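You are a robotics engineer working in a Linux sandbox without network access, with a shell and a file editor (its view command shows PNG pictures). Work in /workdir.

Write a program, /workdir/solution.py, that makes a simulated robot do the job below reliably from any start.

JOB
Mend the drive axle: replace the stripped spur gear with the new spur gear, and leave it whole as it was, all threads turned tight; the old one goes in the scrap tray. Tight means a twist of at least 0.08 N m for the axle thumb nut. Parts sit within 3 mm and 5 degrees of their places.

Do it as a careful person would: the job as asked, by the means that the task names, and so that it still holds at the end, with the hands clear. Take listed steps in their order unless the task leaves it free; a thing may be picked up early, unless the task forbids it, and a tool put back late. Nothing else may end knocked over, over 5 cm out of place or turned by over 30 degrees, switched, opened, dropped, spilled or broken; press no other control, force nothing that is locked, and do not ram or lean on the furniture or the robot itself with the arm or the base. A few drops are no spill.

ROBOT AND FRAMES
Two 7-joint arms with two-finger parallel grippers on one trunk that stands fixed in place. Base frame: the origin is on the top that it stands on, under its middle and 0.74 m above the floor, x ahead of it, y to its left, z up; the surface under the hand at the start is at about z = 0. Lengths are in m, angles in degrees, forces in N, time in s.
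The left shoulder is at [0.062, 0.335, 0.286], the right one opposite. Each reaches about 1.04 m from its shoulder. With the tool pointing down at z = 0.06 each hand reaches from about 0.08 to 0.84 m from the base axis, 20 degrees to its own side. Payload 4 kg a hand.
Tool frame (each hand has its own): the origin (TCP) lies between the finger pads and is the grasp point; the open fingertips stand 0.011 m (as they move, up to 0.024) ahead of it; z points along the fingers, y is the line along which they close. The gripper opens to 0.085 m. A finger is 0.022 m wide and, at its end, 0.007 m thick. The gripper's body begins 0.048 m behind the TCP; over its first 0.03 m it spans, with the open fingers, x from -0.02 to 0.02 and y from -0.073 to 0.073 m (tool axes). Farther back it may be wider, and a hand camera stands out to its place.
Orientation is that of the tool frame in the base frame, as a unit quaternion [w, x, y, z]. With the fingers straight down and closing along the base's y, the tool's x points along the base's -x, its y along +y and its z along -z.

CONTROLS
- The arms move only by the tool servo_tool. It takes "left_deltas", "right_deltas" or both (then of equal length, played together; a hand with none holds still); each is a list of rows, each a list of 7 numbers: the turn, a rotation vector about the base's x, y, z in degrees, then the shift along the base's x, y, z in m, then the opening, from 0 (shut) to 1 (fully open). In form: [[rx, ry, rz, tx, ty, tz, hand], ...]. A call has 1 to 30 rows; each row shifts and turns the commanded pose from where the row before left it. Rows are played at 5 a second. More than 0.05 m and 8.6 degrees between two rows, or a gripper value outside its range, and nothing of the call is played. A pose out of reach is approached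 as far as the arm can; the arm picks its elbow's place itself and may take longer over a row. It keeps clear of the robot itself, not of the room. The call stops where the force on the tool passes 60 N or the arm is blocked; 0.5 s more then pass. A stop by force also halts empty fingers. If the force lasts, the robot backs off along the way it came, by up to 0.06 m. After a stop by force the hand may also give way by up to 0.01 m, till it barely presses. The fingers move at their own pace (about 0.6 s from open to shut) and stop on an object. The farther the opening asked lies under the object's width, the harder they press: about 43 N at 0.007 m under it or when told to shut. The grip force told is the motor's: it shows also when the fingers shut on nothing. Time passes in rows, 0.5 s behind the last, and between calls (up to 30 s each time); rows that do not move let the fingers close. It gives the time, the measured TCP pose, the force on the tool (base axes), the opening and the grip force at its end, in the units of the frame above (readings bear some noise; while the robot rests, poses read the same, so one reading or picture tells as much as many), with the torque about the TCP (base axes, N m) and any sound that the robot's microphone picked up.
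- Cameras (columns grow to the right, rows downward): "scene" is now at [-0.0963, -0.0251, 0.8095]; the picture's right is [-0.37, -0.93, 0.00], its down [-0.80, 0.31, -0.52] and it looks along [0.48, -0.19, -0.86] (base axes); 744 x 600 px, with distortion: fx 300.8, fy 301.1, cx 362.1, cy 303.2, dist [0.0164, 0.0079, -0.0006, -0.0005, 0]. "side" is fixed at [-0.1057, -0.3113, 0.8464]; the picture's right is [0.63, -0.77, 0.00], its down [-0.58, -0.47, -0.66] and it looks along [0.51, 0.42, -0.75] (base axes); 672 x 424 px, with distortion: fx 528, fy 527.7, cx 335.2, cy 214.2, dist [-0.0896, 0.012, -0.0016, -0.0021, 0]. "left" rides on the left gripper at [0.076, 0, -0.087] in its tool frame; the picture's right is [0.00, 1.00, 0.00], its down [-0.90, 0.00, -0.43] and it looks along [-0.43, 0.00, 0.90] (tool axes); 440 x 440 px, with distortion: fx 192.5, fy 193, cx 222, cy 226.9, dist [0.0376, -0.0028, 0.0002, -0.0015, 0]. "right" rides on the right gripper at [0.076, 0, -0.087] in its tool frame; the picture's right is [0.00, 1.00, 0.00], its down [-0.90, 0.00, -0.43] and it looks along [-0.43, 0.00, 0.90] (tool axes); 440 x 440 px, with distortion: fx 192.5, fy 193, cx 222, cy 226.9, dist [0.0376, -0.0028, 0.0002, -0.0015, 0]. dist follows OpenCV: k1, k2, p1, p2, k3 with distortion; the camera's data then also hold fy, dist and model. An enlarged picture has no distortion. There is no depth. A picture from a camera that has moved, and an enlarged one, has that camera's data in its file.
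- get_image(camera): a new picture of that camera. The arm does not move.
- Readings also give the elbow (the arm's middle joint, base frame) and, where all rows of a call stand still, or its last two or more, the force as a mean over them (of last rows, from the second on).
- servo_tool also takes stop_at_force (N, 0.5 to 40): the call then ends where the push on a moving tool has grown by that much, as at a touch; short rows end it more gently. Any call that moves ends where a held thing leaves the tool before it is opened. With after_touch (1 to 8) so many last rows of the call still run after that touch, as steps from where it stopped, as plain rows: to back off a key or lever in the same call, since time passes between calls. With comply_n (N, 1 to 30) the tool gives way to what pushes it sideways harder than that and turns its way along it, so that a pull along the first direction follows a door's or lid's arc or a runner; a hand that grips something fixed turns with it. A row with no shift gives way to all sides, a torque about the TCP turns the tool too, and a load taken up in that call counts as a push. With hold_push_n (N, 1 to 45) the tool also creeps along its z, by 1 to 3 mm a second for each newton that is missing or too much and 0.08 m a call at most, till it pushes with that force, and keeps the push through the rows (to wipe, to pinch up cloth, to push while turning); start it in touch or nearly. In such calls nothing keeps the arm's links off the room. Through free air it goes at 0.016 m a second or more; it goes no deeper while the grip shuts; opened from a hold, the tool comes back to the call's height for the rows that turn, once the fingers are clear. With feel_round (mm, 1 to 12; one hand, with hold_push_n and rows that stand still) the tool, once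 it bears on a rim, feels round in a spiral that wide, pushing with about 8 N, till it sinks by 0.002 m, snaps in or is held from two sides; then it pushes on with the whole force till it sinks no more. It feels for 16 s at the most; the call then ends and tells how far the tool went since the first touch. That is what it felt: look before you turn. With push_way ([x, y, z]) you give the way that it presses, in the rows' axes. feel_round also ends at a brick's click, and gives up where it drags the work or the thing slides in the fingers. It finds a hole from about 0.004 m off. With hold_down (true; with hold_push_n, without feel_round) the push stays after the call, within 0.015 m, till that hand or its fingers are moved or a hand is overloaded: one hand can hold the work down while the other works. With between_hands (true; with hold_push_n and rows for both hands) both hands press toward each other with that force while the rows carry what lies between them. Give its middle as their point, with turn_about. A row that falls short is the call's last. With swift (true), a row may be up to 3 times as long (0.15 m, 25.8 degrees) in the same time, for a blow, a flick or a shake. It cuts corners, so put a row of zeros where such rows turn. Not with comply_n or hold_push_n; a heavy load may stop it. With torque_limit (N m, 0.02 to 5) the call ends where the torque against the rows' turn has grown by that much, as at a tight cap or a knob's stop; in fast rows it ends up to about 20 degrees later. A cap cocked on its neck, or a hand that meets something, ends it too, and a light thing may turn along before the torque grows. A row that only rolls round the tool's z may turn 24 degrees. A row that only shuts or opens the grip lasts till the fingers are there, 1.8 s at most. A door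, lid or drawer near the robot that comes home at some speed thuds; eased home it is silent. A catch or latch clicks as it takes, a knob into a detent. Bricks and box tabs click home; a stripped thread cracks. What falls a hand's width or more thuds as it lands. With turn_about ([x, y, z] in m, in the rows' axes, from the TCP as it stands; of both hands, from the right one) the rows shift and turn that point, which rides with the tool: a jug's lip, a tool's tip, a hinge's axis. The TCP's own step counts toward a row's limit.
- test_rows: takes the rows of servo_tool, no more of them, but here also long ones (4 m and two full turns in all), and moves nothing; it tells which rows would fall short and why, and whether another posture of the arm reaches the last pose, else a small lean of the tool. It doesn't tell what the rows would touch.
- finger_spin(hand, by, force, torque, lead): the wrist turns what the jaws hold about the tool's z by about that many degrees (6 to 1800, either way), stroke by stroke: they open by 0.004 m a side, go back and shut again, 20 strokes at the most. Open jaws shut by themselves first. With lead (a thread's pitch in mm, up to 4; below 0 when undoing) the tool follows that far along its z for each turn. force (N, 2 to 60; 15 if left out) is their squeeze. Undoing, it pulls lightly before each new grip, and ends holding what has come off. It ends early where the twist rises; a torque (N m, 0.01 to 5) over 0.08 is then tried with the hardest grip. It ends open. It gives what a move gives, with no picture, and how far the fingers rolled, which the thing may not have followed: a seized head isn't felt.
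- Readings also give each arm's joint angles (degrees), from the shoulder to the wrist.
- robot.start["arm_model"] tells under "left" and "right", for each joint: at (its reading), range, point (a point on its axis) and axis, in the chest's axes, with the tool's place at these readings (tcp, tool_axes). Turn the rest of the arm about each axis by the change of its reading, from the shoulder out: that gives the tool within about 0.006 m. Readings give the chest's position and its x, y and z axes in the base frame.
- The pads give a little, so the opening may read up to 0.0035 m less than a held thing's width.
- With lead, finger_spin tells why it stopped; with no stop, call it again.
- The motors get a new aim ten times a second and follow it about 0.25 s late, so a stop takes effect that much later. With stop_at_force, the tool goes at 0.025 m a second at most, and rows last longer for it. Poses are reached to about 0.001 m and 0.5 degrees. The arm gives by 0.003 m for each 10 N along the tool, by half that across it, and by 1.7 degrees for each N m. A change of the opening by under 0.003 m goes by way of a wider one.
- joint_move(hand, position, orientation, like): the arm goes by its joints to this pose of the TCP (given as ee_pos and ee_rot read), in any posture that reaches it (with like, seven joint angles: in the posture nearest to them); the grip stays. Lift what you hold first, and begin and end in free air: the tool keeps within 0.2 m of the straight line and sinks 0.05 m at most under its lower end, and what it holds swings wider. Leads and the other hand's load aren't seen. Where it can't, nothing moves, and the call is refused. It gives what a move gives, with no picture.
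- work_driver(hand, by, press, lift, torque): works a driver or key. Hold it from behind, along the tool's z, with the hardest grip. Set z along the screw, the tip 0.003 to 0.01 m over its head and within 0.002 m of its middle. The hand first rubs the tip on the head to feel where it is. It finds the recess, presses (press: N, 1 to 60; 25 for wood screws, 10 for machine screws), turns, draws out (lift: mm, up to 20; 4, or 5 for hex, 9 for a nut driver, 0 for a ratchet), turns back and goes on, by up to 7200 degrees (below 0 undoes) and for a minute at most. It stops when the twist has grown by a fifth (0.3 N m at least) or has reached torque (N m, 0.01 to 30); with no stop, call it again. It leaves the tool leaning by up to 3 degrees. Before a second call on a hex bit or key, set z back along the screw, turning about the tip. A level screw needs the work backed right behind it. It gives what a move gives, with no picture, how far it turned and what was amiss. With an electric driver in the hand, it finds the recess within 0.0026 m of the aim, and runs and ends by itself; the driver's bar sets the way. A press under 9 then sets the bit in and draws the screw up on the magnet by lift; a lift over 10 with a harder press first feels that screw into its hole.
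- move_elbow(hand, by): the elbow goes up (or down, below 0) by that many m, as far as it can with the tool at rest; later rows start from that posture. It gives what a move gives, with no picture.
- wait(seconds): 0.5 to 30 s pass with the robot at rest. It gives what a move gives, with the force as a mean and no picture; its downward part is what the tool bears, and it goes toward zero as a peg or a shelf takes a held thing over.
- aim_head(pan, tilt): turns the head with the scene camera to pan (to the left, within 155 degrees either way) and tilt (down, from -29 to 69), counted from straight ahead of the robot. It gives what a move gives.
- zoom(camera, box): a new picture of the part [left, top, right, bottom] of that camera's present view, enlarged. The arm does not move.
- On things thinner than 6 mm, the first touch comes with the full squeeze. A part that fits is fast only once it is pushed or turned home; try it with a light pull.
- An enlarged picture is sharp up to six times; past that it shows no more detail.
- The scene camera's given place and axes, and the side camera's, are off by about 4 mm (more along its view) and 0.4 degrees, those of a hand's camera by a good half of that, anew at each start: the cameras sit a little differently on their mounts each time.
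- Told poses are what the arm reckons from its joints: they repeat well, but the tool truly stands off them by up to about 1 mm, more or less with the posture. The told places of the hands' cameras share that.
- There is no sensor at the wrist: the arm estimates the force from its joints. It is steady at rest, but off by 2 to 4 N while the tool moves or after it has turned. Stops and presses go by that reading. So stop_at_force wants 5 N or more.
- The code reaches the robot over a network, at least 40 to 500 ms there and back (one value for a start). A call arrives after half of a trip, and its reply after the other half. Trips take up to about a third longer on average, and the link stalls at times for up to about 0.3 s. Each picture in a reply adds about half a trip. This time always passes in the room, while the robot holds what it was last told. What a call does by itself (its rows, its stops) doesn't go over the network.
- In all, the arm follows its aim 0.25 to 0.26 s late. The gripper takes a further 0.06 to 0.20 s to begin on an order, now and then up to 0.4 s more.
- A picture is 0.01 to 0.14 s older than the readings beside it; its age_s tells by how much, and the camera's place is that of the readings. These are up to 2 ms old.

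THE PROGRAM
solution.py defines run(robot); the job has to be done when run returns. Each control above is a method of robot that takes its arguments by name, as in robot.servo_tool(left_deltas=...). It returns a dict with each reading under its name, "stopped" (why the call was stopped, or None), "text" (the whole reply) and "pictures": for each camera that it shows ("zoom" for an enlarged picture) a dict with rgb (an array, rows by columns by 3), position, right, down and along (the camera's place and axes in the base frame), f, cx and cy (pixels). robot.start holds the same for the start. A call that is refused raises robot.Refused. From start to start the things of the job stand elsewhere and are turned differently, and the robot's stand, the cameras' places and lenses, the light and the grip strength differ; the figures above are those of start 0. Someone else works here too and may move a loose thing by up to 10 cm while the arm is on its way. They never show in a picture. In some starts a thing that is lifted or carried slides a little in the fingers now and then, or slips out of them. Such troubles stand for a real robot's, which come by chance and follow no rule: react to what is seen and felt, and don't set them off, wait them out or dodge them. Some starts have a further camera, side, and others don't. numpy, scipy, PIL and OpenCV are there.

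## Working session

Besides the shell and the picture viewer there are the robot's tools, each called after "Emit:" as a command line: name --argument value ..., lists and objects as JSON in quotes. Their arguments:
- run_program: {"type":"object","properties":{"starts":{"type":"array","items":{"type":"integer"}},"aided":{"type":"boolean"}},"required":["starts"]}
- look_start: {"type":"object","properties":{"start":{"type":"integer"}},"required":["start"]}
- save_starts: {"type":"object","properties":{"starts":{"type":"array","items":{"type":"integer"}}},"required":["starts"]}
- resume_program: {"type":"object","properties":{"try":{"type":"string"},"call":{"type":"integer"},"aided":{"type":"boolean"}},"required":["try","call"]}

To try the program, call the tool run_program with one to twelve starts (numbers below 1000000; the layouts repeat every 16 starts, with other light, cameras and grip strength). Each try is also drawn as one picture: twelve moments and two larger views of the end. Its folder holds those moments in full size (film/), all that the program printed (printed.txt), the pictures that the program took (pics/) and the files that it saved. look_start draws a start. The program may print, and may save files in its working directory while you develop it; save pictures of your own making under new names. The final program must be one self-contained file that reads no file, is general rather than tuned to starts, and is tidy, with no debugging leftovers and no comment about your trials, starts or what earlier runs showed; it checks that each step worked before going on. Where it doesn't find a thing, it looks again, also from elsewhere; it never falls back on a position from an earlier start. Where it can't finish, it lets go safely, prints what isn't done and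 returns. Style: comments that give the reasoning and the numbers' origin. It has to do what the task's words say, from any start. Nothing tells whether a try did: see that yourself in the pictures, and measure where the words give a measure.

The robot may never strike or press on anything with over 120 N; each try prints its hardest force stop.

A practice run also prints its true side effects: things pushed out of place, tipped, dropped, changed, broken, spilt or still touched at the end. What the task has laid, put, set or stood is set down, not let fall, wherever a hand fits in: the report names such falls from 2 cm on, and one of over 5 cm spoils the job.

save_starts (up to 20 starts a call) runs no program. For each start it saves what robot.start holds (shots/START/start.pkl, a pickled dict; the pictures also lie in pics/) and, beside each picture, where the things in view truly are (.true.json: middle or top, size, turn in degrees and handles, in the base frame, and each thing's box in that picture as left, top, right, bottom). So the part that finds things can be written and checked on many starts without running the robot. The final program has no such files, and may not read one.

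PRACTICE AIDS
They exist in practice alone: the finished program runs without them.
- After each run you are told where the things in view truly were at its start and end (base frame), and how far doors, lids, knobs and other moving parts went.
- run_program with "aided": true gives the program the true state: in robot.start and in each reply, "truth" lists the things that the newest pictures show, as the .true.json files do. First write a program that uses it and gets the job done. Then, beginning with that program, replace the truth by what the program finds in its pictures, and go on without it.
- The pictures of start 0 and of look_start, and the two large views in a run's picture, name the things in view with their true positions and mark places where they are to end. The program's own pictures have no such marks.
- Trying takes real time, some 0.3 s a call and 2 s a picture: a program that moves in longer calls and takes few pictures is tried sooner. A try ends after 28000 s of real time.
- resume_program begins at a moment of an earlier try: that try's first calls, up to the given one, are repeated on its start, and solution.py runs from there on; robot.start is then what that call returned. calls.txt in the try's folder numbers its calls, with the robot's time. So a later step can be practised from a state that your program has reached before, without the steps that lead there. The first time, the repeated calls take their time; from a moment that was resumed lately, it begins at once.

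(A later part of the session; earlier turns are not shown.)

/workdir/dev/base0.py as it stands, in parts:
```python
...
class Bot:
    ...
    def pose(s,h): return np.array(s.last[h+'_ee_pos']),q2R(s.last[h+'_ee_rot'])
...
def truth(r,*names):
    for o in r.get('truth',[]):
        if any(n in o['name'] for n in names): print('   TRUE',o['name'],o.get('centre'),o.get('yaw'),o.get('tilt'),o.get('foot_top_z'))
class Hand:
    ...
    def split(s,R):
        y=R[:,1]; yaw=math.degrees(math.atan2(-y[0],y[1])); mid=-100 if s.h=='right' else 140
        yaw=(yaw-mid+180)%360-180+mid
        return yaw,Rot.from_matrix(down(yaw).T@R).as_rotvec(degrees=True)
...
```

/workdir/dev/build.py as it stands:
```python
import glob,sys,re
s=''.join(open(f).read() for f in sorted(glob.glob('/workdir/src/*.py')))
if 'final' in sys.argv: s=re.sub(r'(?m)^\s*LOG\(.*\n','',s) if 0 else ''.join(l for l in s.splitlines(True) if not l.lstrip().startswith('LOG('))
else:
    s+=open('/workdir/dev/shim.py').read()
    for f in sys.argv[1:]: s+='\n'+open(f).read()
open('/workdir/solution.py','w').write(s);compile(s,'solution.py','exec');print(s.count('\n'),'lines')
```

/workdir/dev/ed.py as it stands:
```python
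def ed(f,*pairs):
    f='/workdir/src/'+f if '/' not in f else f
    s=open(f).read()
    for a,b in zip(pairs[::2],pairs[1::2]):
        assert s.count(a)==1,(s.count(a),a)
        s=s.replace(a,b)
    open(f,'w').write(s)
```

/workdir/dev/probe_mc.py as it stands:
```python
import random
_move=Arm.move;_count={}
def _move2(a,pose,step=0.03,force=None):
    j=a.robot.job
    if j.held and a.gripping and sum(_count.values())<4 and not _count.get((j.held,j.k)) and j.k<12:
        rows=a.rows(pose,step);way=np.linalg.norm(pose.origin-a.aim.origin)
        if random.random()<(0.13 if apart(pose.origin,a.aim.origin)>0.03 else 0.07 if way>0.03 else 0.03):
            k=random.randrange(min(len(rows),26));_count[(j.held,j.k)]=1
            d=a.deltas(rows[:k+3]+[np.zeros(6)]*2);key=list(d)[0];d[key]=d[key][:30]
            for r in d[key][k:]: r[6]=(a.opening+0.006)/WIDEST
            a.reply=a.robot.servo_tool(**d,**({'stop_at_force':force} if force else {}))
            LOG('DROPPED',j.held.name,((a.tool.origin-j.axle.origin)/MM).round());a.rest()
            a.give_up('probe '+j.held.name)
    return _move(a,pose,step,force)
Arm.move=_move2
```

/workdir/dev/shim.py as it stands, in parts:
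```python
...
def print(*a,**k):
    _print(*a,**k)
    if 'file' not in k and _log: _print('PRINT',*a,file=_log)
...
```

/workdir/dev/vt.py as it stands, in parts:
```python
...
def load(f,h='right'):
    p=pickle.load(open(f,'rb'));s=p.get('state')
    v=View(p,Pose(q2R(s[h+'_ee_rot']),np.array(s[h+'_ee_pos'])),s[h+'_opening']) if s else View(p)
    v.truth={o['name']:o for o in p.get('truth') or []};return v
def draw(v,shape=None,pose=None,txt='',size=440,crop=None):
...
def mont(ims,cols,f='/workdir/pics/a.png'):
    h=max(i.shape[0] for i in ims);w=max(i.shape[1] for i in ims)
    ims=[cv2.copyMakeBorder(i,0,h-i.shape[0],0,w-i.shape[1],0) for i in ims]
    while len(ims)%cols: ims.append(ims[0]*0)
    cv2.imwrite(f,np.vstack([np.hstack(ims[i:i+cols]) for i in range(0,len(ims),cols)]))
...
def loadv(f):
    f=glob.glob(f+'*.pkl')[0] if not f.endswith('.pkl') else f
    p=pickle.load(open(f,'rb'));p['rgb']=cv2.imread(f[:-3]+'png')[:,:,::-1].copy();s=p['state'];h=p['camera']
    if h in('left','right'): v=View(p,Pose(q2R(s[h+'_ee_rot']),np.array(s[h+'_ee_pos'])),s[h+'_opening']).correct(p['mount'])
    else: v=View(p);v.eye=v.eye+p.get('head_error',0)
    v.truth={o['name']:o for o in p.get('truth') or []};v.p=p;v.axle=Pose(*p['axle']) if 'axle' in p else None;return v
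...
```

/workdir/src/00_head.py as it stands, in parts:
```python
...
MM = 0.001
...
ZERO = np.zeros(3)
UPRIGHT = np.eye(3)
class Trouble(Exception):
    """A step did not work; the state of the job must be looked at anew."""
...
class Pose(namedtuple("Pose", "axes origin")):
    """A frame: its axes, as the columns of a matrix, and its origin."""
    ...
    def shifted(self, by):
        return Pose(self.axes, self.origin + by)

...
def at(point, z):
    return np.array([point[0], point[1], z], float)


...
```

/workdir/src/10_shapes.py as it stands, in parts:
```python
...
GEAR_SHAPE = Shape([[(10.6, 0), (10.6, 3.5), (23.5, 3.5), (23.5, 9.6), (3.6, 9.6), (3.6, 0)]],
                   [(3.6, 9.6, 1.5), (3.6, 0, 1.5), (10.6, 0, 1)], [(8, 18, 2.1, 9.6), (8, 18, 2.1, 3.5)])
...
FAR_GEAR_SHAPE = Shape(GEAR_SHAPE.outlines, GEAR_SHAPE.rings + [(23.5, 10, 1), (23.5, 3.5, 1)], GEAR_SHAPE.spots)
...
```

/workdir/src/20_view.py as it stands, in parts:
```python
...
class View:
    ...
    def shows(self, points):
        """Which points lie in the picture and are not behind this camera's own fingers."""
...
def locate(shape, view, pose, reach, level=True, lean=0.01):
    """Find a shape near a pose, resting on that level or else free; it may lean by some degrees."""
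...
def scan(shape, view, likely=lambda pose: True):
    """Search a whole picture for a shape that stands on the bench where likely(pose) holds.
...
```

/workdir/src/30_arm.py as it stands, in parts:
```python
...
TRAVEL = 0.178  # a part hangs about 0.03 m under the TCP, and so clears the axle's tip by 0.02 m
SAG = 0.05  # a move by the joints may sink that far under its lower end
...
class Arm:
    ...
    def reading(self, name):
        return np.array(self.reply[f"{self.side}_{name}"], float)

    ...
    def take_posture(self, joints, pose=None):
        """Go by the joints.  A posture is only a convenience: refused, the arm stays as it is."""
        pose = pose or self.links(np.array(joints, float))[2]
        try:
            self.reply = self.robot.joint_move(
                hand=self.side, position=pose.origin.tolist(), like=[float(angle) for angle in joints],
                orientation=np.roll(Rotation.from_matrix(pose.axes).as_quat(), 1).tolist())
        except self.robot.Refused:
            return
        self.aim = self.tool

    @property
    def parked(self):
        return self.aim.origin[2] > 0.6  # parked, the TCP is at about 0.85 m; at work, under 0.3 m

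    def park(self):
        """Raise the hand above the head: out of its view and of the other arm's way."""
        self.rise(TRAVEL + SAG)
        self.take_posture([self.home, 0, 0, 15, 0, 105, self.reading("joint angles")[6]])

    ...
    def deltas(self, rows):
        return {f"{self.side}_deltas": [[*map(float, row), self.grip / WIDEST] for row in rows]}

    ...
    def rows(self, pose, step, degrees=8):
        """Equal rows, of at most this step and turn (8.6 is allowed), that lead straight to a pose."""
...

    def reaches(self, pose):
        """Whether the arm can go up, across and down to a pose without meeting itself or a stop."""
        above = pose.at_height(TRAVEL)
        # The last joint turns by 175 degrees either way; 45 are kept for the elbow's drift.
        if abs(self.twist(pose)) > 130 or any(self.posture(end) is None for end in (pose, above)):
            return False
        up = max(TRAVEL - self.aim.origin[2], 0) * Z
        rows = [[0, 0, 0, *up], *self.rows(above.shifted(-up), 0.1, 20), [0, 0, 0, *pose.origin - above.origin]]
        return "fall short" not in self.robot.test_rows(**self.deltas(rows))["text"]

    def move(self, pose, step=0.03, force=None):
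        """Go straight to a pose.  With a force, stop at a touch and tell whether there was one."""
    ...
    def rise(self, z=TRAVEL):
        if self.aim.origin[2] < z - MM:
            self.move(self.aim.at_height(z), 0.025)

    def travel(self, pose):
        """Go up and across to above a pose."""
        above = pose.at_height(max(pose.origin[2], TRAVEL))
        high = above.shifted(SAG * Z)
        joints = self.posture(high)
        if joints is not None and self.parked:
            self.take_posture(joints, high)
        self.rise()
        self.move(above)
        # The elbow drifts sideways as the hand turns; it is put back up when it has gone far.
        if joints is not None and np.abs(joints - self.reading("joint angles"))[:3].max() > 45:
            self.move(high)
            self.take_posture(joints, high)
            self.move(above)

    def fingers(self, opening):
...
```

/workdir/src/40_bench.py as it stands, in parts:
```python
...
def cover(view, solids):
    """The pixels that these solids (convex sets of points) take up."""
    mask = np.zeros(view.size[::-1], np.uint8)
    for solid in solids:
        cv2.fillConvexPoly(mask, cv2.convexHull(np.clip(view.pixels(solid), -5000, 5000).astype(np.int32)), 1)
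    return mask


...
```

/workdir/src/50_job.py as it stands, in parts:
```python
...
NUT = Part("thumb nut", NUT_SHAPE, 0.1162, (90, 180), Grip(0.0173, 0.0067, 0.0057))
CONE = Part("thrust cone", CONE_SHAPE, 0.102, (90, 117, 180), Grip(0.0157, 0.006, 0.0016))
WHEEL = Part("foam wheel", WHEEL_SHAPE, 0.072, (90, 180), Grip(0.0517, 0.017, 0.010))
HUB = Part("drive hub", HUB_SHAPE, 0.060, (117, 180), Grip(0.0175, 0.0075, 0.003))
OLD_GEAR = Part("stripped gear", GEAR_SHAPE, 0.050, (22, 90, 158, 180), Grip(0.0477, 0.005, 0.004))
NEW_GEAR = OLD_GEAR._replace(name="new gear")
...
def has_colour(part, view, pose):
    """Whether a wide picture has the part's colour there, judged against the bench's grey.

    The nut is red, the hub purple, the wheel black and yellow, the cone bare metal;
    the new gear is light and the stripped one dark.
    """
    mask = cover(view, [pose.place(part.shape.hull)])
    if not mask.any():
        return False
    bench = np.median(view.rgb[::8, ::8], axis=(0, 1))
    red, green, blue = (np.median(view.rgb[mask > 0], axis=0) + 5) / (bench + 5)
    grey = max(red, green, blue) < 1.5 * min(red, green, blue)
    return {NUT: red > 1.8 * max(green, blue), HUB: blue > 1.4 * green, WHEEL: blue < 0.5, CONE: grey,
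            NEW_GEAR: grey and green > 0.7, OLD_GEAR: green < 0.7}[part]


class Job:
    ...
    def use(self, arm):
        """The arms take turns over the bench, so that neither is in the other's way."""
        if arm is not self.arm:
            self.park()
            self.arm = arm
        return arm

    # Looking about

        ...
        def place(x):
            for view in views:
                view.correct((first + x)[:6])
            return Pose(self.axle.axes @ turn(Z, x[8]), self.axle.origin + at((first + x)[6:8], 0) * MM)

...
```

```bash
cd /workdir; cp dev/final_b.py solution.py; python dev/drops.py 037 | cut -c1-190; grep -n -m1 -B14 -A8 "PRINT Trying again: the arm did not get there (out of reach)" runs/037_start24/log.txt | cut -c1-330
```

```text
037_start0 OK
   #309+7 thrust cone [ -0. -1. 163.] -> [' [0.377, -0.07, 0.109] -74.0 0'] sighted 0  
037_start1 OK
   #93+26 thrust cone [ 0. -0. 144.] -> [' [0.277, -0.07, 0.109] -91.0 1'] sighted 0  
   #140+26 foam wheel [ 0. 0. 178.] -> [' [0.276, -0.068, 0.096] -91.0 2'] sighted 0  
   #369+7 thrust cone [ 1. -2. 163.] -> [' [0.277, -0.07, 0.109] -94.0 0'] sighted 0  
037_start14 FAIL
   #126+26 foam wheel [ 0. -0. 154.] -> [' [0.175, 0.004, 0.089] -43.0 0'] sighted 0  
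   #153+60 ying again: the arm did not get there (sto -> [' [0.228, -0.221, 0.017] -37.0 0'] sighted 1  
   #291+7 new gear [ 0. -0. 157.] -> [' [0.175, 0.005, 0.055] -30.0 0'] sighted 0  
   #330+7 drive hub [ -0. 1. 110.] -> [' [0.175, 0.005, 0.07] -38.0 0'] sighted 0  
   #357+282 foam wheel [ -1. 0. 177.] -> [' [0.142, -0.036, 0.042] 72.0 0'] sighted 7 right ['the foam wheel is not to be found within reach.']
037_start2 FAIL
   #182+193 stripped gear [ -2. -110. 34.] -> [' [0.278, -0.236, 0.009] -96.0 0'] sighted 0  ['the stripped gear is not to be found within reach.']
037_start21 OK
   #78+45 thumb nut [-116. -22. 46.] -> [' [0.261, -0.142, 0.006] 147.0 0'] sighted 1  
   #142+58 thrust cone [-114. -23. 178.] -> [' [0.299, -0.122, 0.008] 101.0 117'] sighted 1  
   #306+56 new gear [ 58. -76. 39.] -> [' [0.435, -0.195, 0.005] 53.0 0'] sighted 1  
   #384+54 drive hub [-23. 4. 178.] -> [' [0.291, -0.147, 0.01] -78.0 0'] sighted 1  
037_start23 OK
   #129+39 foam wheel [-58. 57. 178.] -> [' [0.234, -0.027, 0.02] -178.0 172'] sighted 1  
   #247+81 new gear [ 0. 0. 179.] -> [' [0.402, -0.049, 0.005] -148.0 0'] sighted 1  
   #350+57 drive hub [ 0. 0. 178.] -> [' [0.137, -0.093, 0.01] -78.0 0'] sighted 1  
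   #525+143 thrust cone [ 1. -0. 177.] -> [' [0.224, -0.131, 0.008] -22.0 90'] sighted 1  ["something is in the fingers' way."]
037_start24 FAIL
   #101+45 ying again: the arm did not get there (sto -> [' [0.229, -0.183, 0.008] -67.0 117'] sighted 1  
037_start25 FAIL
   #75+11 thumb nut [ -12. -115. 25.] -> [' [0.264, -0.185, 0.156] -128.0 0'] sighted 0  
   #101+26 thrust cone [ -0. -0. 163.] -> [' [0.277, -0.07, 0.109] -93.0 0'] sighted 0  
   #147+586 foam wheel [-80. 73. 178.] -> [' [0.078, 0.257, 0.026] 87.0 90'] sighted 8 right ['the arm did not get there (out of reach).', 'the foam wheel is not to be found within reach.']
037_start28 OK
   #139+28 drive hub [ -0. -1. 119.] -> [' [0.277, -0.12, 0.07] -90.0 0'] sighted 0  
   #283+57 drive hub [ -0. -0. 179.] -> [' [0.278, -0.045, 0.01] 149.0 0'] sighted 1  
   #361+127 foam wheel [-64. 121. 178.] -> [' [0.127, -0.022, 0.017] -55.0 180'] sighted 1  
037_start3 OK
   #102+42 thrust cone [-114. 22. 178.] -> [' [0.231, -0.051, 0.007] -74.0 0'] sighted 1  
   #298+92 drive hub [-107. 63. 156.] -> [' [0.201, 0.012, 0.009] 103.0 118'] sighted 1  
037_start4 OK
   #96+36 ying again: the arm did not get there (sto -> [' [0.35, -0.197, 0.007] -100.0 0'] sighted 1  
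   #133+38 ying again: the arm did not get there (sto -> [' [0.353, -0.208, 0.008] -164.0 90'] sighted 1  
   #172+45 thrust cone [-105. -69. 178.] -> [' [0.257, -0.268, 0.008] 2.0 90'] sighted 1  
   #262+22 drive hub [ 0. 0. 179.] -> [' [0.377, -0.12, 0.07] -77.0 0'] sighted 0  
   #537+179 thumb nut [ 1. 2. 177.] -> [' [0.235, -0.154, 0.006] 97.0 180'] sighted 1  
037_start6 OK
   #103+42 thrust cone [ 16. -137. 178.] -> [' [0.176, -0.086, 0.007] -29.0 0'] sighted 1  
   #172+13 foam wheel [-216. -171. 24.] -> [' [-0.042, -0.166, 0.171] -76.0 0'] sighted 0  
   #200+26 drive hub [ 0. -0. 108.] -> [' [0.175, 0.005, 0.07] -41.0 0'] sighted 0  
173-hold thrust cone 0.7 [-4.55  0.75 22.9 ] was [-3.92  0.68 22.34] axis [55.63  0.63] False
174-  #137 zoom scene survey
175-      TRUE thrust cone [0.229, -0.182, 0.024] -70.0 116
176-tray 0.93 [296.  96.   0.]
177-choose left [ 108. -147.   23.] 5.1 [(77, 54, 0.0), (30, 0, 0.0)] 8
178-  #140 move t 407.6 [ 237.3 -175.9  177.6] F [0.0, 1.1, -0.3] o 0.0155 g 38.4 j [ 51  40   3  89 -47  66 -59] |  
179-  #141 move t 414.7 [ 106.6 -147.3  177.4] F [-3.1, 3.8, -1.2] o 0.0155 g 38.2 j [  92   49  -38   96   71   94 -150] |  
180-  #142 move t 420.1 [ 106.8 -146.7   59.2] F [-0.4, -0.3, 1.2] o 0.0155 g 39.0 j [  94   62  -33   97   76   88 -162] |  
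181-  #143 move t 424.9 [ 106.3 -146.4   22.8] F [0.0, -0.5, 1.5] o 0.0155 g 38.8 j [  96   66  -31   96   78   86 -164] | stopped in row 21 (left hand): the force on the tool changed by as much as was asked; the commanded pose now lies on the row's line, as far along as t 
182-  #144 rest t 426.3 [ 106.4 -146.5   22.8] F [0.0, -0.4, -0.1] o 0.0195 g 0.1 j [  96   66  -31   96   78   86 -164] |  
183-  #145 rest t 427.4 [ 106.4 -146.5   22.8] F [0.0, -0.5, -0.3] o 0.0295 g 0.0 j [  96   66  -31   96   78   86 -164] |  
184-  #146 move t 429.4 [ 107.  -146.2  178.8] F [-0.4, 0.0, -2.0] o 0.0295 g 0.0 j [  91   49  -38   96   71   94 -150] |  
185-===== take off the foam wheel
186-  #147 move t 430.6 [ 133.4 -134.6  178.3] F [-0.8, -0.2, -2.2] o 0.0295 g 0.0 j [  80   42  -44  107   73   82 -144] |  ["left hand out of reach, approached as far as the arm can: row 3 (row 3: the arm would meet the robot's body; short by 0.01 m and 4.0 degrees)"]
187:PRINT Trying again: the arm did not get there (out of reach).
188-  #148 rest t 431.6 [ 133.4 -134.7  178.3] F [-0.2, -0.4, -2.4] o 0.0295 g 0.1 j [  80   42  -44  107   73   82 -144] |  
189-  #149 rest t 432.9 [ 134.3 -134.8  178.5] F [-0.9, -0.1, -2.4] o 0.0365 g 0.1 j [  80   42  -44  107   73   82 -144] |  
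190-  #150 move t 433.7 [ 134.4 -133.7  178.1] F [-0.4, -1.9, -3.5] o 0.0365 g 0.0 j [  80   41  -44  107   73   82 -144] |  ["left hand out of reach, approached as far as the arm can: row 1 (row 1: the arm would meet the robot's body; short by 0.012 m and 5.0 degrees)"]
191-PRINT Trying again: the arm did not get there (out of reach).
192-  #151 rest t 434.7 [ 134.4 -133.8  178.2] F [-0.4, -1.8, -3.3] o 0.0365 g 0.0 j [  80   41  -44  107   73   82 -144] |  
193-  #152 rest t 435.8 [ 134.4 -133.8  178.2] F [0.0, -1.6, -3.0] o 0.0435 g 0.0 j [  80   41  -44  107   73   82 -144] |  
194-  #153 move t 436.6 [ 134.4 -133.8  178.2] F [-0.1, -1.4, -2.9] o 0.0435 g 0.0 j [  80   41  -44  107   73   82 -144] |  ["left hand out of reach, approached as far as the arm can: row 1 (row 1: the arm would meet the robot's body; short by 0.013 m and 5.0 degrees)"]
195-PRINT Trying again: the arm did not get there (out of reach).
```

```bash
cd /workdir; grep -h -B2 "PRINT.*(out of reach)" runs/037_start25/log.txt runs/037_start14/log.txt | grep -v PRINT | sed 's/ F \[[^]]*\]//; s/out of reach, approached as far as the arm can//' | cut -c1-250; awk '/DROPPED/{p=1} p' runs/037_start2/log.txt | grep -E "zoom|^tray|^on_axle" | head -12; cat > /tmp/t.py <<'EOF'
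exec(open('/workdir/dev/vt.py').read())
import re
L=open('runs/037_start2/log.txt').read()
first=loadv('runs/037_start2/v%03d_'%int(re.findall(r'#(\d+) zoom scene survey',L)[0]))
L=L.split('DROPPED')[1]
ims=[]
for n in re.findall(r'#(\d+) zoom (?:scene survey|\w+ view_from)',L)[:3]:
    v=loadv(f'runs/037_start2/v{n}_')
    fits=scan(FAR_GEAR_SHAPE,v)
    print(n,[(round(f.match,2),(f.pose.origin[:2]/MM).round()) for f in fits[:4]],has_colour(OLD_GEAR,v,Pose(UPRIGHT,np.array([.278,-.236,0]))))
    ims.append(draw(v,FAR_GEAR_SHAPE,Pose(UPRIGHT,np.array([.278,-.236,0.004])),size=360,crop=80))
mont(ims,3)
EOF
python /tmp/t.py
```

```text
  #171 take_posture t 499.1 [ 78.6 258.9 228.1] o 0.08 g 0.1 j [ 72  26  -3 103 -54  32  86] |  
  #172 move t 500.2 [ 80.1 258.8 185.7] o 0.0804 g 0.0 j [ 68  31  -9 106 -61  25  96] |  ['right hand : row 2 (row 2: the arm would meet the other arm; short by 0.008 m and 0.0 degrees)']
--
  #198 take_posture t 559.9 [ 85.3 257.9 228.2] o 0.0804 g 0.0 j [ 62  34  -3 102 -74  50 124] |  
  #199 move t 561.1 [ 85.5 257.1 202.7] o 0.0804 g 0.0 j [ 61  36  -4 104 -76  49 128] |  ["right hand : row 2 (row 2: the arm would meet the robot's body; short by 0.025 m and 0.0 degrees)"]
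--
  #245 take_posture t 656.6 [ 79.2 259.1 228. ] o 0.0804 g 0.2 j [ 72  26  -3 103 -54  32  87] |  
  #246 move t 657.8 [ 78.8 258.9 187.9] o 0.0804 g 0.1 j [ 69  30  -8 106 -60  26  95] |  ['right hand : row 2 (row 2: the arm would meet the other arm; short by 0.01 m and 0.0 degrees)']
--
  #469 take_posture t 1079.6 [ 79.5 259.3 228.2] o 0.0804 g 0.1 j [ 72  26  -3 103 -54  32  86] |  
  #470 move t 1080.8 [ 80.1 258.7 185.6] o 0.0804 g 0.2 j [ 68  31  -9 106 -61  25  96] |  ['right hand : row 2 (row 2: the arm would meet the other arm; short by 0.008 m and 0.0 degrees)']
--
  !REFUSED joint_move it found no way there; nothing moved
  #637 move t 1232.5 [260.   61.1 554.4] o 0.0849 g 0.0 j [ 43 -17  -5  84  -5  80   4] |  ['left hand : row 11 (row 11: the arm would meet the other arm; short by 0.01 m and 1.0 degrees)']
  #189 zoom left on_axle
on_axle stripped gear 0.25 [-0.61 -0.26 13.88] 14.01
  #193 zoom scene survey
tray 0.85 [ 280. -234.    0.]
  #198 zoom left view_from_above
  #201 zoom left view_from_above
  #204 zoom left view_from_above
  #207 zoom left view_from_above
  #210 zoom left view_from_above
  #216 zoom left on_axle
on_axle stripped gear 0.2 [ 0.03 -0.01 52.2 ] 52.16
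  #220 zoom scene survey
193 [(0.93, array([ 280., -236.])), (0.93, array([283., -51.])), (0.54, array([ 492., -162.])), (0.46, array([240.,  27.]))] False
198 [(0.95, array([ 279., -237.])), (0.56, array([227.,  53.])), (0.4, array([230.,  20.])), (0.31, array([ 494., -136.]))] False
201 [(0.94, array([283., -51.])), (0.87, array([ 279., -238.])), (0.49, array([217.,  42.])), (0.47, array([ 489., -161.]))] False
```

View /workdir/pics/a.png

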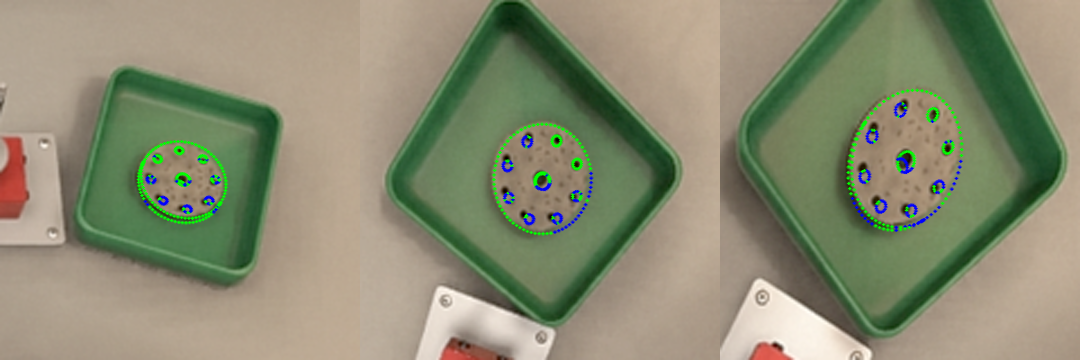

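```bash
cd /workdir; cat > /tmp/t.py <<'EOF'
exec(open('/workdir/dev/vt.py').read())
import collections,random
from multiprocessing import Pool
TN={NUT:'axle thumb nut',NEW_GEAR:'new spur gear',OLD_GEAR:'stripped spur gear',CONE:'thrust cone',HUB:'drive hub',WHEEL:'foam wheel'}
def one(f):
    out=[]
    try: v=loadv(f)
    except Exception as e: return out
    for part,n in TN.items():
        o=v.truth.get(n)
        if not o or o['centre'][2]>0.03: continue
        pose=Pose(UPRIGHT,at(o['centre'],0))
        if not v.shows(pose.origin[None]).all(): continue
        if part.shape is GEAR_SHAPE:
            fit=locate(FAR_GEAR_SHAPE,v,pose,0.008)
            if fit.match<0.7: continue
            pose=fit.pose
        elif (o.get('tilt') or 0)<5:
            fit=locate(part.shape,v,pose,0.006)
            if fit.match<0.6: continue
            pose=fit.pose
        mask=cover(v,[pose.place(part.shape.hull)])
        if not mask.any(): continue
        bench=np.median(v.rgb[::8,::8],axis=(0,1))
        out.append((n,v.tool is None,(np.median(v.rgb[mask>0],axis=0)+5)/(bench+5),bool(has_colour(part,v,pose)),f,o.get('tilt')))
    return out
fs=[]
for d in glob.glob('runs/0[123]*'):
    a=sorted(glob.glob(d+'/v*_survey.pkl'));b=sorted(glob.glob(d+'/v*_view_from_above.pkl'))
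    if a and pickle.load(open(a[0],'rb')).get('truth'): fs+=random.sample(a,min(len(a),7))+random.sample(b,min(len(b),4))
print(len(fs))
R=sum(Pool(4).map(one,fs),[]);pickle.dump(R,open('/tmp/col.pkl','wb'))
for n in TN.values():
    for head in (True,False):
        c=np.array([r[2] for r in R if r[0]==n and r[1]==head]);ok=np.mean([r[3] for r in R if r[0]==n and r[1]==head])
        P=lambda x:np.percentile(x,[0,3,50,97,100])
        print(n,'head' if head else 'hand',len(c),'ok',round(ok,2),'g',P(c[:,1]),'r/b',P(c[:,0]/c[:,2]),'b',P(c[:,2]))
EOF
time python /tmp/t.py
```

```text
808
axle thumb nut head 502 ok 0.98 g [0.15 0.26 0.39 0.65 1.21] r/b [0.87 1.94 3.   3.7  4.95] b [0.12 0.25 0.38 0.69 1.3 ]
axle thumb nut hand 97 ok 0.99 g [0.21 0.24 0.38 0.6  0.96] r/b [1.36 2.18 3.01 3.94 4.49] b [0.2  0.22 0.36 0.6  0.99]
new spur gear head 408 ok 1.0 g [0.97 1.11 1.46 1.65 1.7 ] r/b [0.87 0.89 1.02 1.08 1.09] b [0.97 1.13 1.45 1.74 1.8 ]
new spur gear hand 59 ok 1.0 g [1.24 1.25 1.46 1.74 1.86] r/b [0.82 0.88 1.01 1.09 1.1 ] b [1.21 1.27 1.43 1.75 1.89]
stripped spur gear head 194 ok 0.27 g [0.48 0.52 0.77 0.92 0.96] r/b [1.   1.03 1.09 1.19 1.2 ] b [0.44 0.48 0.73 0.89 0.93]
stripped spur gear hand 119 ok 0.71 g [0.53 0.54 0.62 0.9  0.92] r/b [1.05 1.09 1.13 1.17 1.2 ] b [0.48 0.49 0.56 0.83 0.85]
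thrust cone head 343 ok 0.97 g [0.22 0.61 0.81 0.96 1.16] r/b [0.87 0.92 0.97 1.18 6.61] b [0.19 0.36 0.84 1.   1.12]
thrust cone hand 61 ok 1.0 g [0.35 0.54 0.81 1.01 1.33] r/b [0.76 0.93 1.   1.04 1.07] b [0.35 0.55 0.82 1.01 1.42]
drive hub head 155 ok 1.0 g [0.16 0.23 0.4  0.6  0.64] r/b [0.66 0.67 0.73 0.81 0.84] b [0.4  0.58 0.92 1.22 1.29]
drive hub hand 39 ok 1.0 g [0.23 0.28 0.41 0.52 0.66] r/b [0.58 0.65 0.77 0.84 0.86] b [0.53 0.65 0.92 1.04 1.25]
foam wheel head 249 ok 1.0 g [0.22 0.24 0.33 0.4  0.43] r/b [0.85 0.93 1.25 1.53 1.61] b [0.2  0.21 0.29 0.37 0.38]
foam wheel hand 41 ok 1.0 g [0.24 0.25 0.34 0.51 0.52] r/b [0.94 1.02 1.52 2.05 2.21] b [0.15 0.15 0.3  0.37 0.38]
real	1m37.416s
user	3m5.230s
sys	0m6.112s
```

```bash
cd /workdir; grep -h -B9 -A7 "REFUSED" runs/037_start14/log.txt | sed 's/ F \[[^]]*\]//; s/out of reach, approached as far as the arm can//' | cut -c1-170 | tail -20; grep -c REFUSED runs/0[23]*/log.txt | grep -v ":0"; grep -h "take_posture" runs/037_start14/log.txt | sed 's/ F \[[^]]*\]//' | cut -c1-110 | head -12
```

```text
choose right [151. -38.  32.] 0.0 [(-15, 0, 32.5)] 7
  #629 rest t 1211.2 [174.2   4.  177.6] o 0.0804 g 0.1 j [ 53  17 -22 114   8  50  -9] |  
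  #630 move t 1212.2 [149.5 -38.6 177.9] o 0.0804 g 0.1 j [ 54  11 -21 122   5  47 -22] |  
  #631 move t 1213.6 [149.4 -38.5 102.7] o 0.0804 g 0.0 j [ 58  21 -18 129  12  32 -28] |  
  #632 rest t 1214.6 [149.5 -38.3 103.1] o 0.0804 g 0.0 j [ 58  21 -18 129  12  32 -28] |  
  #633 zoom right study
pick foam wheel [(0.37, 180, -113), (0.28, 0, -5), (0.38, 90, 160), (0.24, 90, 135), (0.31, 90, 140), (0.37, 90, 160)]
pick odd 0.59 171
  #634 move t 1227.3 [149.3 -38.7 177.8] o 0.0804 g 0.2 j [ 54  11 -22 122   6  47 -22] |  
  #635 move t 1228.4 [173.9   3.8 177.6] o 0.0801 g 0.1 j [ 52  17 -23 114   9  50  -9] |  
  #636 move t 1229.4 [174.2   3.9 228.2] o 0.0804 g 0.0 j [ 51  13 -24 109   6  59  -7] |  
  !REFUSED joint_move it found no way there; nothing moved
  !REFUSED joint_move it found no way there; nothing moved
  #637 move t 1232.5 [260.   61.1 554.4] o 0.0849 g 0.0 j [ 43 -17  -5  84  -5  80   4] |  ['left hand : row 11 (row 11: the arm would meet the other arm; short by 0.01 m
PRINT Stopped: the arm did not get there (out of reach). Not done: put on the foam wheel; put on the thrust cone; put on the thumb nut; see that the stripped gear is stil
Traceback (most recent call last):
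  File "solution.py", line 1698, in run
    job.persist(*steps[0][1:])
    ~~~~~~~~~~~^^^^^^^^^^^^^^^
  File "solution.py", line 1768, in _persist2
runs/031_start14/log.txt:2
runs/032_start0/log.txt:1
runs/032_start24/log.txt:1
runs/032_start3/log.txt:6
runs/032_start6/log.txt:6
runs/033_start28/log.txt:2
runs/035_start0/log.txt:1
runs/035_start28/log.txt:1
runs/036_start28/log.txt:2
runs/037_start14/log.txt:3
runs/037_start25/log.txt:2
runs/037_start3/log.txt:1
runs/037_start4/log.txt:1
  #1 take_posture t 3.5 [329.1 107.1 855.5] o 0.0852 g 0.0 j [ 35   1  -6  12   1 107 140] |  
  #2 take_posture t 8.1 [ 409.3 -325.4  855.7] o 0.0852 g 0.1 j [-15   0 -14  15  -1 104 151] |  
  #7 take_posture t 21.9 [180.9  -0.2 269.5] o 0.0852 g 0.0 j [ 68   8  -2 104   0  67   0] |  
  #162 take_posture t 464.4 [329.6 106.9 855.5] o 0.0852 g 0.1 j [ 57   0  18  14   0 106   4] |  
  #165 take_posture t 474.0 [174.7   4.2 228.5] o 0.0852 g 0.1 j [ 67  10  -4 110   1  59  -2] |  
  #370 take_posture t 748.5 [329.1 107.1 855.5] o 0.0852 g 0.0 j [ 49   0   9  15   0 105   0] |  
  #373 take_posture t 757.8 [174.6   5.  227.4] o 0.0852 g 0.1 j [ 68  10  -2 111   0  59   0] |  
  #409 take_posture t 816.4 [329.2 107.  855.4] o 0.0852 g 0.0 j [ 38   0  -1  14   0 106  -3] |  
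  #412 take_posture t 825.9 [174.8   4.5 228. ] o 0.0852 g 0.0 j [ 67  11  -4 110   1  59  -1] |  
  #448 take_posture t 883.8 [329.5 106.9 855.3] o 0.0849 g 0.1 j [ 38   1  -1  14   0 106  -3] |  
  #451 take_posture t 896.2 [175.2   4.3 227.8] o 0.0852 g 0.2 j [ 67  11  -4 109   1  59  -1] |  
  #462 take_posture t 923.0 [ 409.2 -325.5  856. ] o 0.0804 g 0.0 j [ 10   1  11  13  -2 106  -1] |  
```

```bash
cd /workdir; for f in runs/03[2-7]*/log.txt; do grep -h -B1 -A1 "REFUSED" $f | sed 's/ F \[[^]]*\]//; s/ o [0-9.]* g [0-9.]*//; s/out of reach, approached as far as the arm can//; s/!REFUSED joint_move//; s/nothing moved//' | grep -v '^--' | cut -c1-100 | paste - - - | tr -s ' ' | head -2; done | cut -c1-260
```

```text
 #124 move t 429.7 [ 488.1 -404.8 228.3] j [-84 35 -90 138 -72 -30 92] | 	 it found no way there; 	 #125 move t 431.1 [ 488.5 -404.5 177.6] j [-74 47 -83 142 -56 -44 80] | 
 #131 move t 412.5 [155.5 29. 227.7] j [ 42 59 -68 72 -154 -110 133] | 	 it found no way there; 	 #132 move t 413.5 [155.6 28.4 177.8] j [ 41 63 -67 75 -151 -105 133] | 
 #355 take_posture t 709.8 [309.6 -84.6 855.4] j [ 40 1 -5 13 0 106 0] | 	 it found no way there; 	 #356 move t 715.1 [327.5 -69.1 178.5] j [52 30 -6 91 3 59 -3] | 
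 #607 move t 1107.2 [ 248.1 -241.5 226.4] j [ 15 47 -64 107 41 10 9] | 	 it found no way there; 	 #608 move t 1108.3 [ 248.2 -241.8 176.2] j [ 20 49 -55 110 43 1 9] | 
 #139 move t 426.4 [ 501.5 -143.5 228. ] j [-42 26 -63 128 -60 1 94] | 	 it found no way there; 	 #140 move t 427.4 [ 501.3 -143.2 177.2] j [-42 43 -70 132 -51 -18 93] | 
 #146 move t 442.5 [175.4 4. 229.4] j [ 71 11 1 109 0 59 1] | 	 it found no way there; 	 it found no way there; 
 #271 move t 649.5 [ 277.1 -121. 227.9] j [62 30 -4 82 2 68 -2] | 	 it found no way there; 	 #272 zoom scene survey
tray 0.95 [ 184. -186. 0.]	 it found no way there; 	 #273 move t 655.9 [ 294.2 -212.9 328.7] j [ 0 -16 -15 117 -11 68 16] | ['right hand : row 22 
 #545 move t 1092.9 [369.9 190.1 228.9] j [ 7 42 -52 109 -67 8 115] | 	 it found no way there; 	 #546 move t 1094.2 [369.9 191.4 179. ] j [ 2 57 -65 111 -62 -7 121] | 
 #134 move t 401.8 [ 276.1 -120.5 229.3] j [ 57 30 -11 82 5 69 -4] | 	 it found no way there; 	 #135 zoom scene survey
tray 0.95 [ 184. -186. 0.]	 it found no way there; 	 #113 move t 373.5 [ 276. -120.7 179.2] j [ 57 33 -11 86 7 62 -6] | 
 #582 move t 1010.2 [ 180.2 -173. 227.7] j [100 25 53 116 103 -52 -72] | 	 it found no way there; 	 #583 move t 1011.4 [ 180.2 -172.7 177. ] j [ 96 31 50 120 93 -53 -60] | 
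tray 0.66 [126. -86. 0.]	 it found no way there; 	 #627 move t 1210.0 [173.5 3.5 177.3] j [ 53 17 -22 114 8 50 -9] | 
 #636 move t 1229.4 [174.2 3.9 228.2] j [ 51 13 -24 109 6 59 -7] | 	 it found no way there; 	 it found no way there; 
tray 0.93 [300. 96. 0.]	 it found no way there; 	 #442 move t 1031.5 [277.9 -69.2 178.5] j [55 28 -9 96 5 57 -4] | 
 #592 take_posture t 1309.7 [ 408.3 -298.1 855.4] j [ 15 0 11 14 -1 106 0] | 	 it found no way there; 	 #593 move t 1315.7 [277.6 -71.4 178.2] j [56 28 -9 96 5 57 -4] | 
 #343 move t 676.0 [ 234.1 -247.7 228.4] j [ 16 48 -63 109 24 4 28] | 	 it found no way there; 	 #344 move t 677.0 [ 233.5 -248.4 177.4] j [ 19 52 -57 111 26 -3 30] | 
 #476 move t 972.5 [ 242. -233. 228.6] j [ 17 42 -59 109 2 7 46] | 	 it found no way there; 	 #477 move t 973.9 [ 242.2 -232.6 178.4] j [ 19 48 -56 112 4 0 48] | 
```

```bash
cd /workdir; cat > /tmp/e.py <<'EOF'
import sys; sys.path.insert(0,'/workdir/dev')
from ed import ed
ed('30_arm.py',
'''        """Go by the joints.  A posture is only a convenience: refused, the arm stays as it is."""
''','''        """Go by the joints, and tell whether the robot found a way; if not, the arm stays as it is."""
''',
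'''        except self.robot.Refused:
            return
        self.aim = self.tool
''','''        except self.robot.Refused:
            return False
        self.aim = self.tool
        return True

    def arc(self, joints, pose=None):
        """The way to or from the parking place is so curved that at times it must be gone in halves."""
        if not self.take_posture(joints, pose):
            self.take_posture((self.reading("joint angles") + joints) / 2)
            self.take_posture(joints, pose)
''',
'''        self.take_posture([self.home,''','''        self.arc([self.home,''',
'''    def reaches(self, pose):''','''    def can_play(self, rows):
        return "fall short" not in self.robot.test_rows(**self.deltas(rows))["text"]

    def reaches(self, pose):''',
'''        rows = [[0, 0, 0, *up], *self.rows(above.shifted(-up), 0.1, 20), [0, 0, 0, *pose.origin - above.origin]]
        return "fall short" not in self.robot.test_rows(**self.deltas(rows))["text"]
''','''        across = self.rows(above.shifted(-up), 0.1, 20)
        return self.can_play([[*ZERO, *up], *across, [*ZERO, *pose.origin - above.origin]])
''',
'''        if joints is not None and self.parked:
            self.take_posture(joints, high)
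        self.rise()
        self.move(above)
''','''        self.rise()
        if joints is not None and self.parked:
            self.arc(joints, high)
        elif joints is not None and not self.can_play(self.rows(above, 0.1, 20)):
            self.rise(TRAVEL + SAG)
            self.take_posture(joints, high)  # that leads round the robot's own body
        self.move(above)
''')
ed('50_job.py',
'''    the new gear is light and the stripped one dark.''','''    the new gear is lighter than the bench and the stripped one darker.''',
'''NEW_GEAR: grey and green > 0.7, OLD_GEAR: green < 0.7}''','''NEW_GEAR: grey and green > 0.95, OLD_GEAR: grey and green < 1.0}''',
'''            self.park()
            self.arm = arm
''','''            self.park()
            if not self.arm.parked:
                raise Trouble("one arm cannot make way for the other")
            self.arm = arm
''')
EOF
python /tmp/e.py; ls runs/037_start24/state*; ls runs/037_start2/state*; sed -n '144,148p' runs/037_start24/calls.txt | cut -c1-120; grep -n "#18[0-9] " runs/037_start2/log.txt | cut -c1-100;  sed -n '180,188p' runs/037_start2/calls.txt | cut -c1-120
```

```text
runs/037_start24/state01_call24.py
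runs/037_start24/state02_call24.py
runs/037_start24/state03_call81.py
runs/037_start24/state04_call146.py
runs/037_start24/state05_call168.py
runs/037_start2/state01_call24.py
runs/037_start2/state02_call24.py
runs/037_start2/state03_call80.py
runs/037_start2/state04_call103.py
runs/037_start2/state05_call129.py
runs/037_start2/state06_call155.py
runs/037_start2/state07_call372.py
144 426.3 s servo_tool
145 427.4 s servo_tool
146 429.4 s servo_tool
147 430.6 s servo_tool
148 431.6 s servo_tool
228:  #180 move t 500.1 [ 274.9 -229.5   64.1] F [2.9, -0.1, -0.3] o 0.048 g 41.9 j [ 83  44  10  96
229:  #181 _move2 t 504.2 [ 275.6 -229.7   34. ] F [-2.1, 0.4, 1.2] o 0.0536 g 0.1 j [ 84  48  12  9
231:  #182 rest t 505.5 [ 275.6 -230.6   36.5] F [-1.8, 1.3, 2.9] o 0.0376 g 0.5 j [ 83  47  12  97 
233:  #183 rest t 506.6 [ 275.6 -230.6   36.5] F [-1.7, 1.2, 2.8] o 0.0376 g 0.6 j [ 83  47  12  96 
234:  #184 rest t 507.8 [ 275.4 -230.3   35. ] F [-1.7, 1.3, 1.9] o 0.0448 g 0.6 j [ 83  48  11  96 
235:  #185 move t 509.7 [ 274.8 -229.4  175.3] F [-0.7, 0.1, -0.4] o 0.0448 g 0.1 j [ 80  34   7  90
236:  #186 move t 511.8 [ 277.  -119.6  175.8] F [-3.3, -1.4, -1.7] o 0.0448 g 0.0 j [ 57  33 -12  8
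237:  #187 rest t 513.3 [ 277.  -119.7  175.8] F [-3.8, -1.2, -1.6] o 0.0848 g 0.0 j [ 57  33 -12  8
238:  #188 rest t 514.4 [ 277.  -119.7  175.8] F [-3.9, -1.4, -1.6] o 0.0848 g 0.1 j [ 57  33 -12  8
239:  #189 zoom left on_axle
180 500.1 s servo_tool
181 504.2 s servo_tool
182 505.5 s servo_tool
183 506.6 s servo_tool
184 507.8 s servo_tool
185 509.7 s servo_tool
186 511.8 s servo_tool
187 513.3 s servo_tool
188 514.4 s servo_tool
```

```bash
cd /workdir; python dev/build.py runs/037_start24/state04_call146.py
```

```text
1803 lines
```

Emit:
resume_program --try "037_start24" --call 146 --aided true

```text
start 24: the program ran to its end; ended at 1084 s after 390 calls; force stops 0; side effects: none; picture: runs/038_start24/film.png
truly, at the start (base frame, m): new spur gear middle [0.384, -0.107, 0.005], turned 16.0 degrees; foam wheel middle [0.277, -0.07, 0.089], turned -90.0 degrees; thrust cone middle [0.277, -0.07, 0.109], turned -90.0 degrees; axle thumb nut middle [0.277, -0.07, 0.122], turned -90.0 degrees; stripped spur gear middle [0.277, -0.07, 0.055], turned -90.0 degrees; scrap top [0.297, 0.095, 0.004], turned -87.0 degrees; drive axle leaflet middle [0.532, -0.098, 0.133], turned -91.0 degrees; scrap tray middle [0.297, 0.095, 0.013], turned -87.0 degrees; upper wishbone middle [0.28, 0.296, 0.004], turned -94.0 degrees; cross brace middle [0.362, 0.32, 0.004], turned -85.0 degrees; bumper plate middle [0.414, 0.355, 0.004], turned -93.0 degrees; lower wishbone middle [0.193, 0.326, 0.023], turned -87.0 degrees; kingpin spring middle [0.352, 0.395, 0.006], turned -90.0 degrees
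truly, at the end (base frame, m): new spur gear middle [0.277, -0.07, 0.055], turned 135.0 degrees; foam wheel middle [0.276, -0.07, 0.089], turned -148.0 degrees; thrust cone middle [0.277, -0.07, 0.109], turned -59.0 degrees; axle thumb nut middle [0.277, -0.07, 0.122], turned -124.0 degrees; stripped spur gear middle [0.297, 0.097, 0.009], turned -74.0 degrees; scrap top [0.297, 0.095, 0.004], turned -87.0 degrees; scrap tray middle [0.297, 0.095, 0.013], turned -87.0 degrees; upper wishbone middle [0.28, 0.296, 0.004], turned -94.0 degrees; lower wishbone middle [0.193, 0.326, 0.023], turned -87.0 degrees; cross brace middle [0.362, 0.32, 0.004], turned -85.0 degrees; right steering block middle [0.278, 0.386, 0.009], turned -95.0 degrees; riser block middle [0.192, 0.41, 0.004], turned -86.0 degrees; bumper plate middle [0.414, 0.355, 0.004], turned -93.0 degrees; drive axle leaflet middle [0.532, -0.098, 0.133], turned -91.0 degrees
The axle is mended and the stripped gear lies in the scrap tray.
```

```bash
cd /workdir; python dev/build.py runs/037_start2/state06_call155.py; d=$(ls -dt runs/* | head -1); echo $d; head -12 $d/log.txt | cut -c1-200
```

```text
1803 lines
runs/038_start24
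  #151 zoom scene survey
      TRUE new spur gear [0.384, -0.107, 0.005] 16.0 0
      TRUE foam wheel [0.277, -0.07, 0.089] -90.0 0
      TRUE thrust cone [0.121, -0.149, 0.007] -66.0 0
      TRUE axle thumb nut [0.164, -0.093, 0.006] -141.0 0
      TRUE stripped spur gear [0.277, -0.07, 0.055] -90.0 0
      TRUE scrap tray [0.297, 0.095, 0.013] -87.0 0
      TRUE drive axle leaflet [0.532, -0.098, 0.133] -91.0 0
tray 0.35 None
===== take off the foam wheel
  #152 test left hand would fall short: row 2, 3, 4, 5, 6 (row 2: the arm would meet the robot's body; short by 0.031 m and 12.0 degrees; another posture of the a
  #153 move t 433.2 [ 106.3 -146.8  228.4] F [-0.5, -1.0, -1.8] o 0.0295 g 0.1 j [  91   44  -39   94   69   97 -145] |  
```

Emit:
resume_program --try "037_start2" --call 185 --aided true

```text
start 2: the program ran to its end; ended at 644 s after 95 calls; force stops 0; side effects: none; picture: runs/039_start2/film.png
truly, at the start (base frame, m): new spur gear middle [0.282, -0.051, 0.005], turned -91.0 degrees; foam wheel middle [0.277, -0.12, 0.089], turned -90.0 degrees; thrust cone middle [0.277, -0.12, 0.109], turned -90.0 degrees; axle thumb nut middle [0.277, -0.12, 0.122], turned -90.0 degrees; stripped spur gear middle [0.277, -0.12, 0.055], turned -90.0 degrees; scrap top [0.28, -0.235, 0.004], turned -19.0 degrees; drive axle leaflet middle [0.508, 0.003, 0.133], turned -85.0 degrees; scrap tray middle [0.28, -0.235, 0.013], turned -19.0 degrees
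truly, at the end (base frame, m): new spur gear middle [0.085, -0.146, 0.005], turned 153.0 degrees; drive hub middle [0.345, 0.012, 0.01], turned -76.0 degrees; foam wheel middle [0.227, 0.03, 0.017], turned -87.0 degrees; thrust cone middle [0.187, -0.045, 0.007], turned -98.0 degrees; axle thumb nut middle [0.162, -0.141, 0.006], turned -138.0 degrees; stripped spur gear middle [0.282, -0.234, 0.009], turned -96.0 degrees; scrap top [0.281, -0.234, 0.004], turned -18.0 degrees; scrap tray middle [0.281, -0.234, 0.013], turned -18.0 degrees
Stopped: <<run_path>.Shape object at 0x7fabd4133ce0>. Not done: put on the new gear; put on the drive hub; put on the foam wheel; put on the thrust cone; put on the thumb nut; see that the stripped gear is still in the tray.
```

```bash
cd /workdir; sed -i 's/if random.random()<(0.13 if apart(pose.origin,a.aim.origin)>0.03 else 0.07 if way>0.03 else 0.03):/if random.random()<(0.13 if apart(pose.origin,a.aim.origin)>0.03 else 0.04 if way>0.03 else 0.02)*(2.5 if j.held is OLD_GEAR else 1.5 if j.held is NEW_GEAR else 1):/' dev/probe_mc.py; python dev/build.py dev/probe_mc.py; rm -rf dev/src_039; cp -r src dev/src_039
```

```text
1816 lines
```

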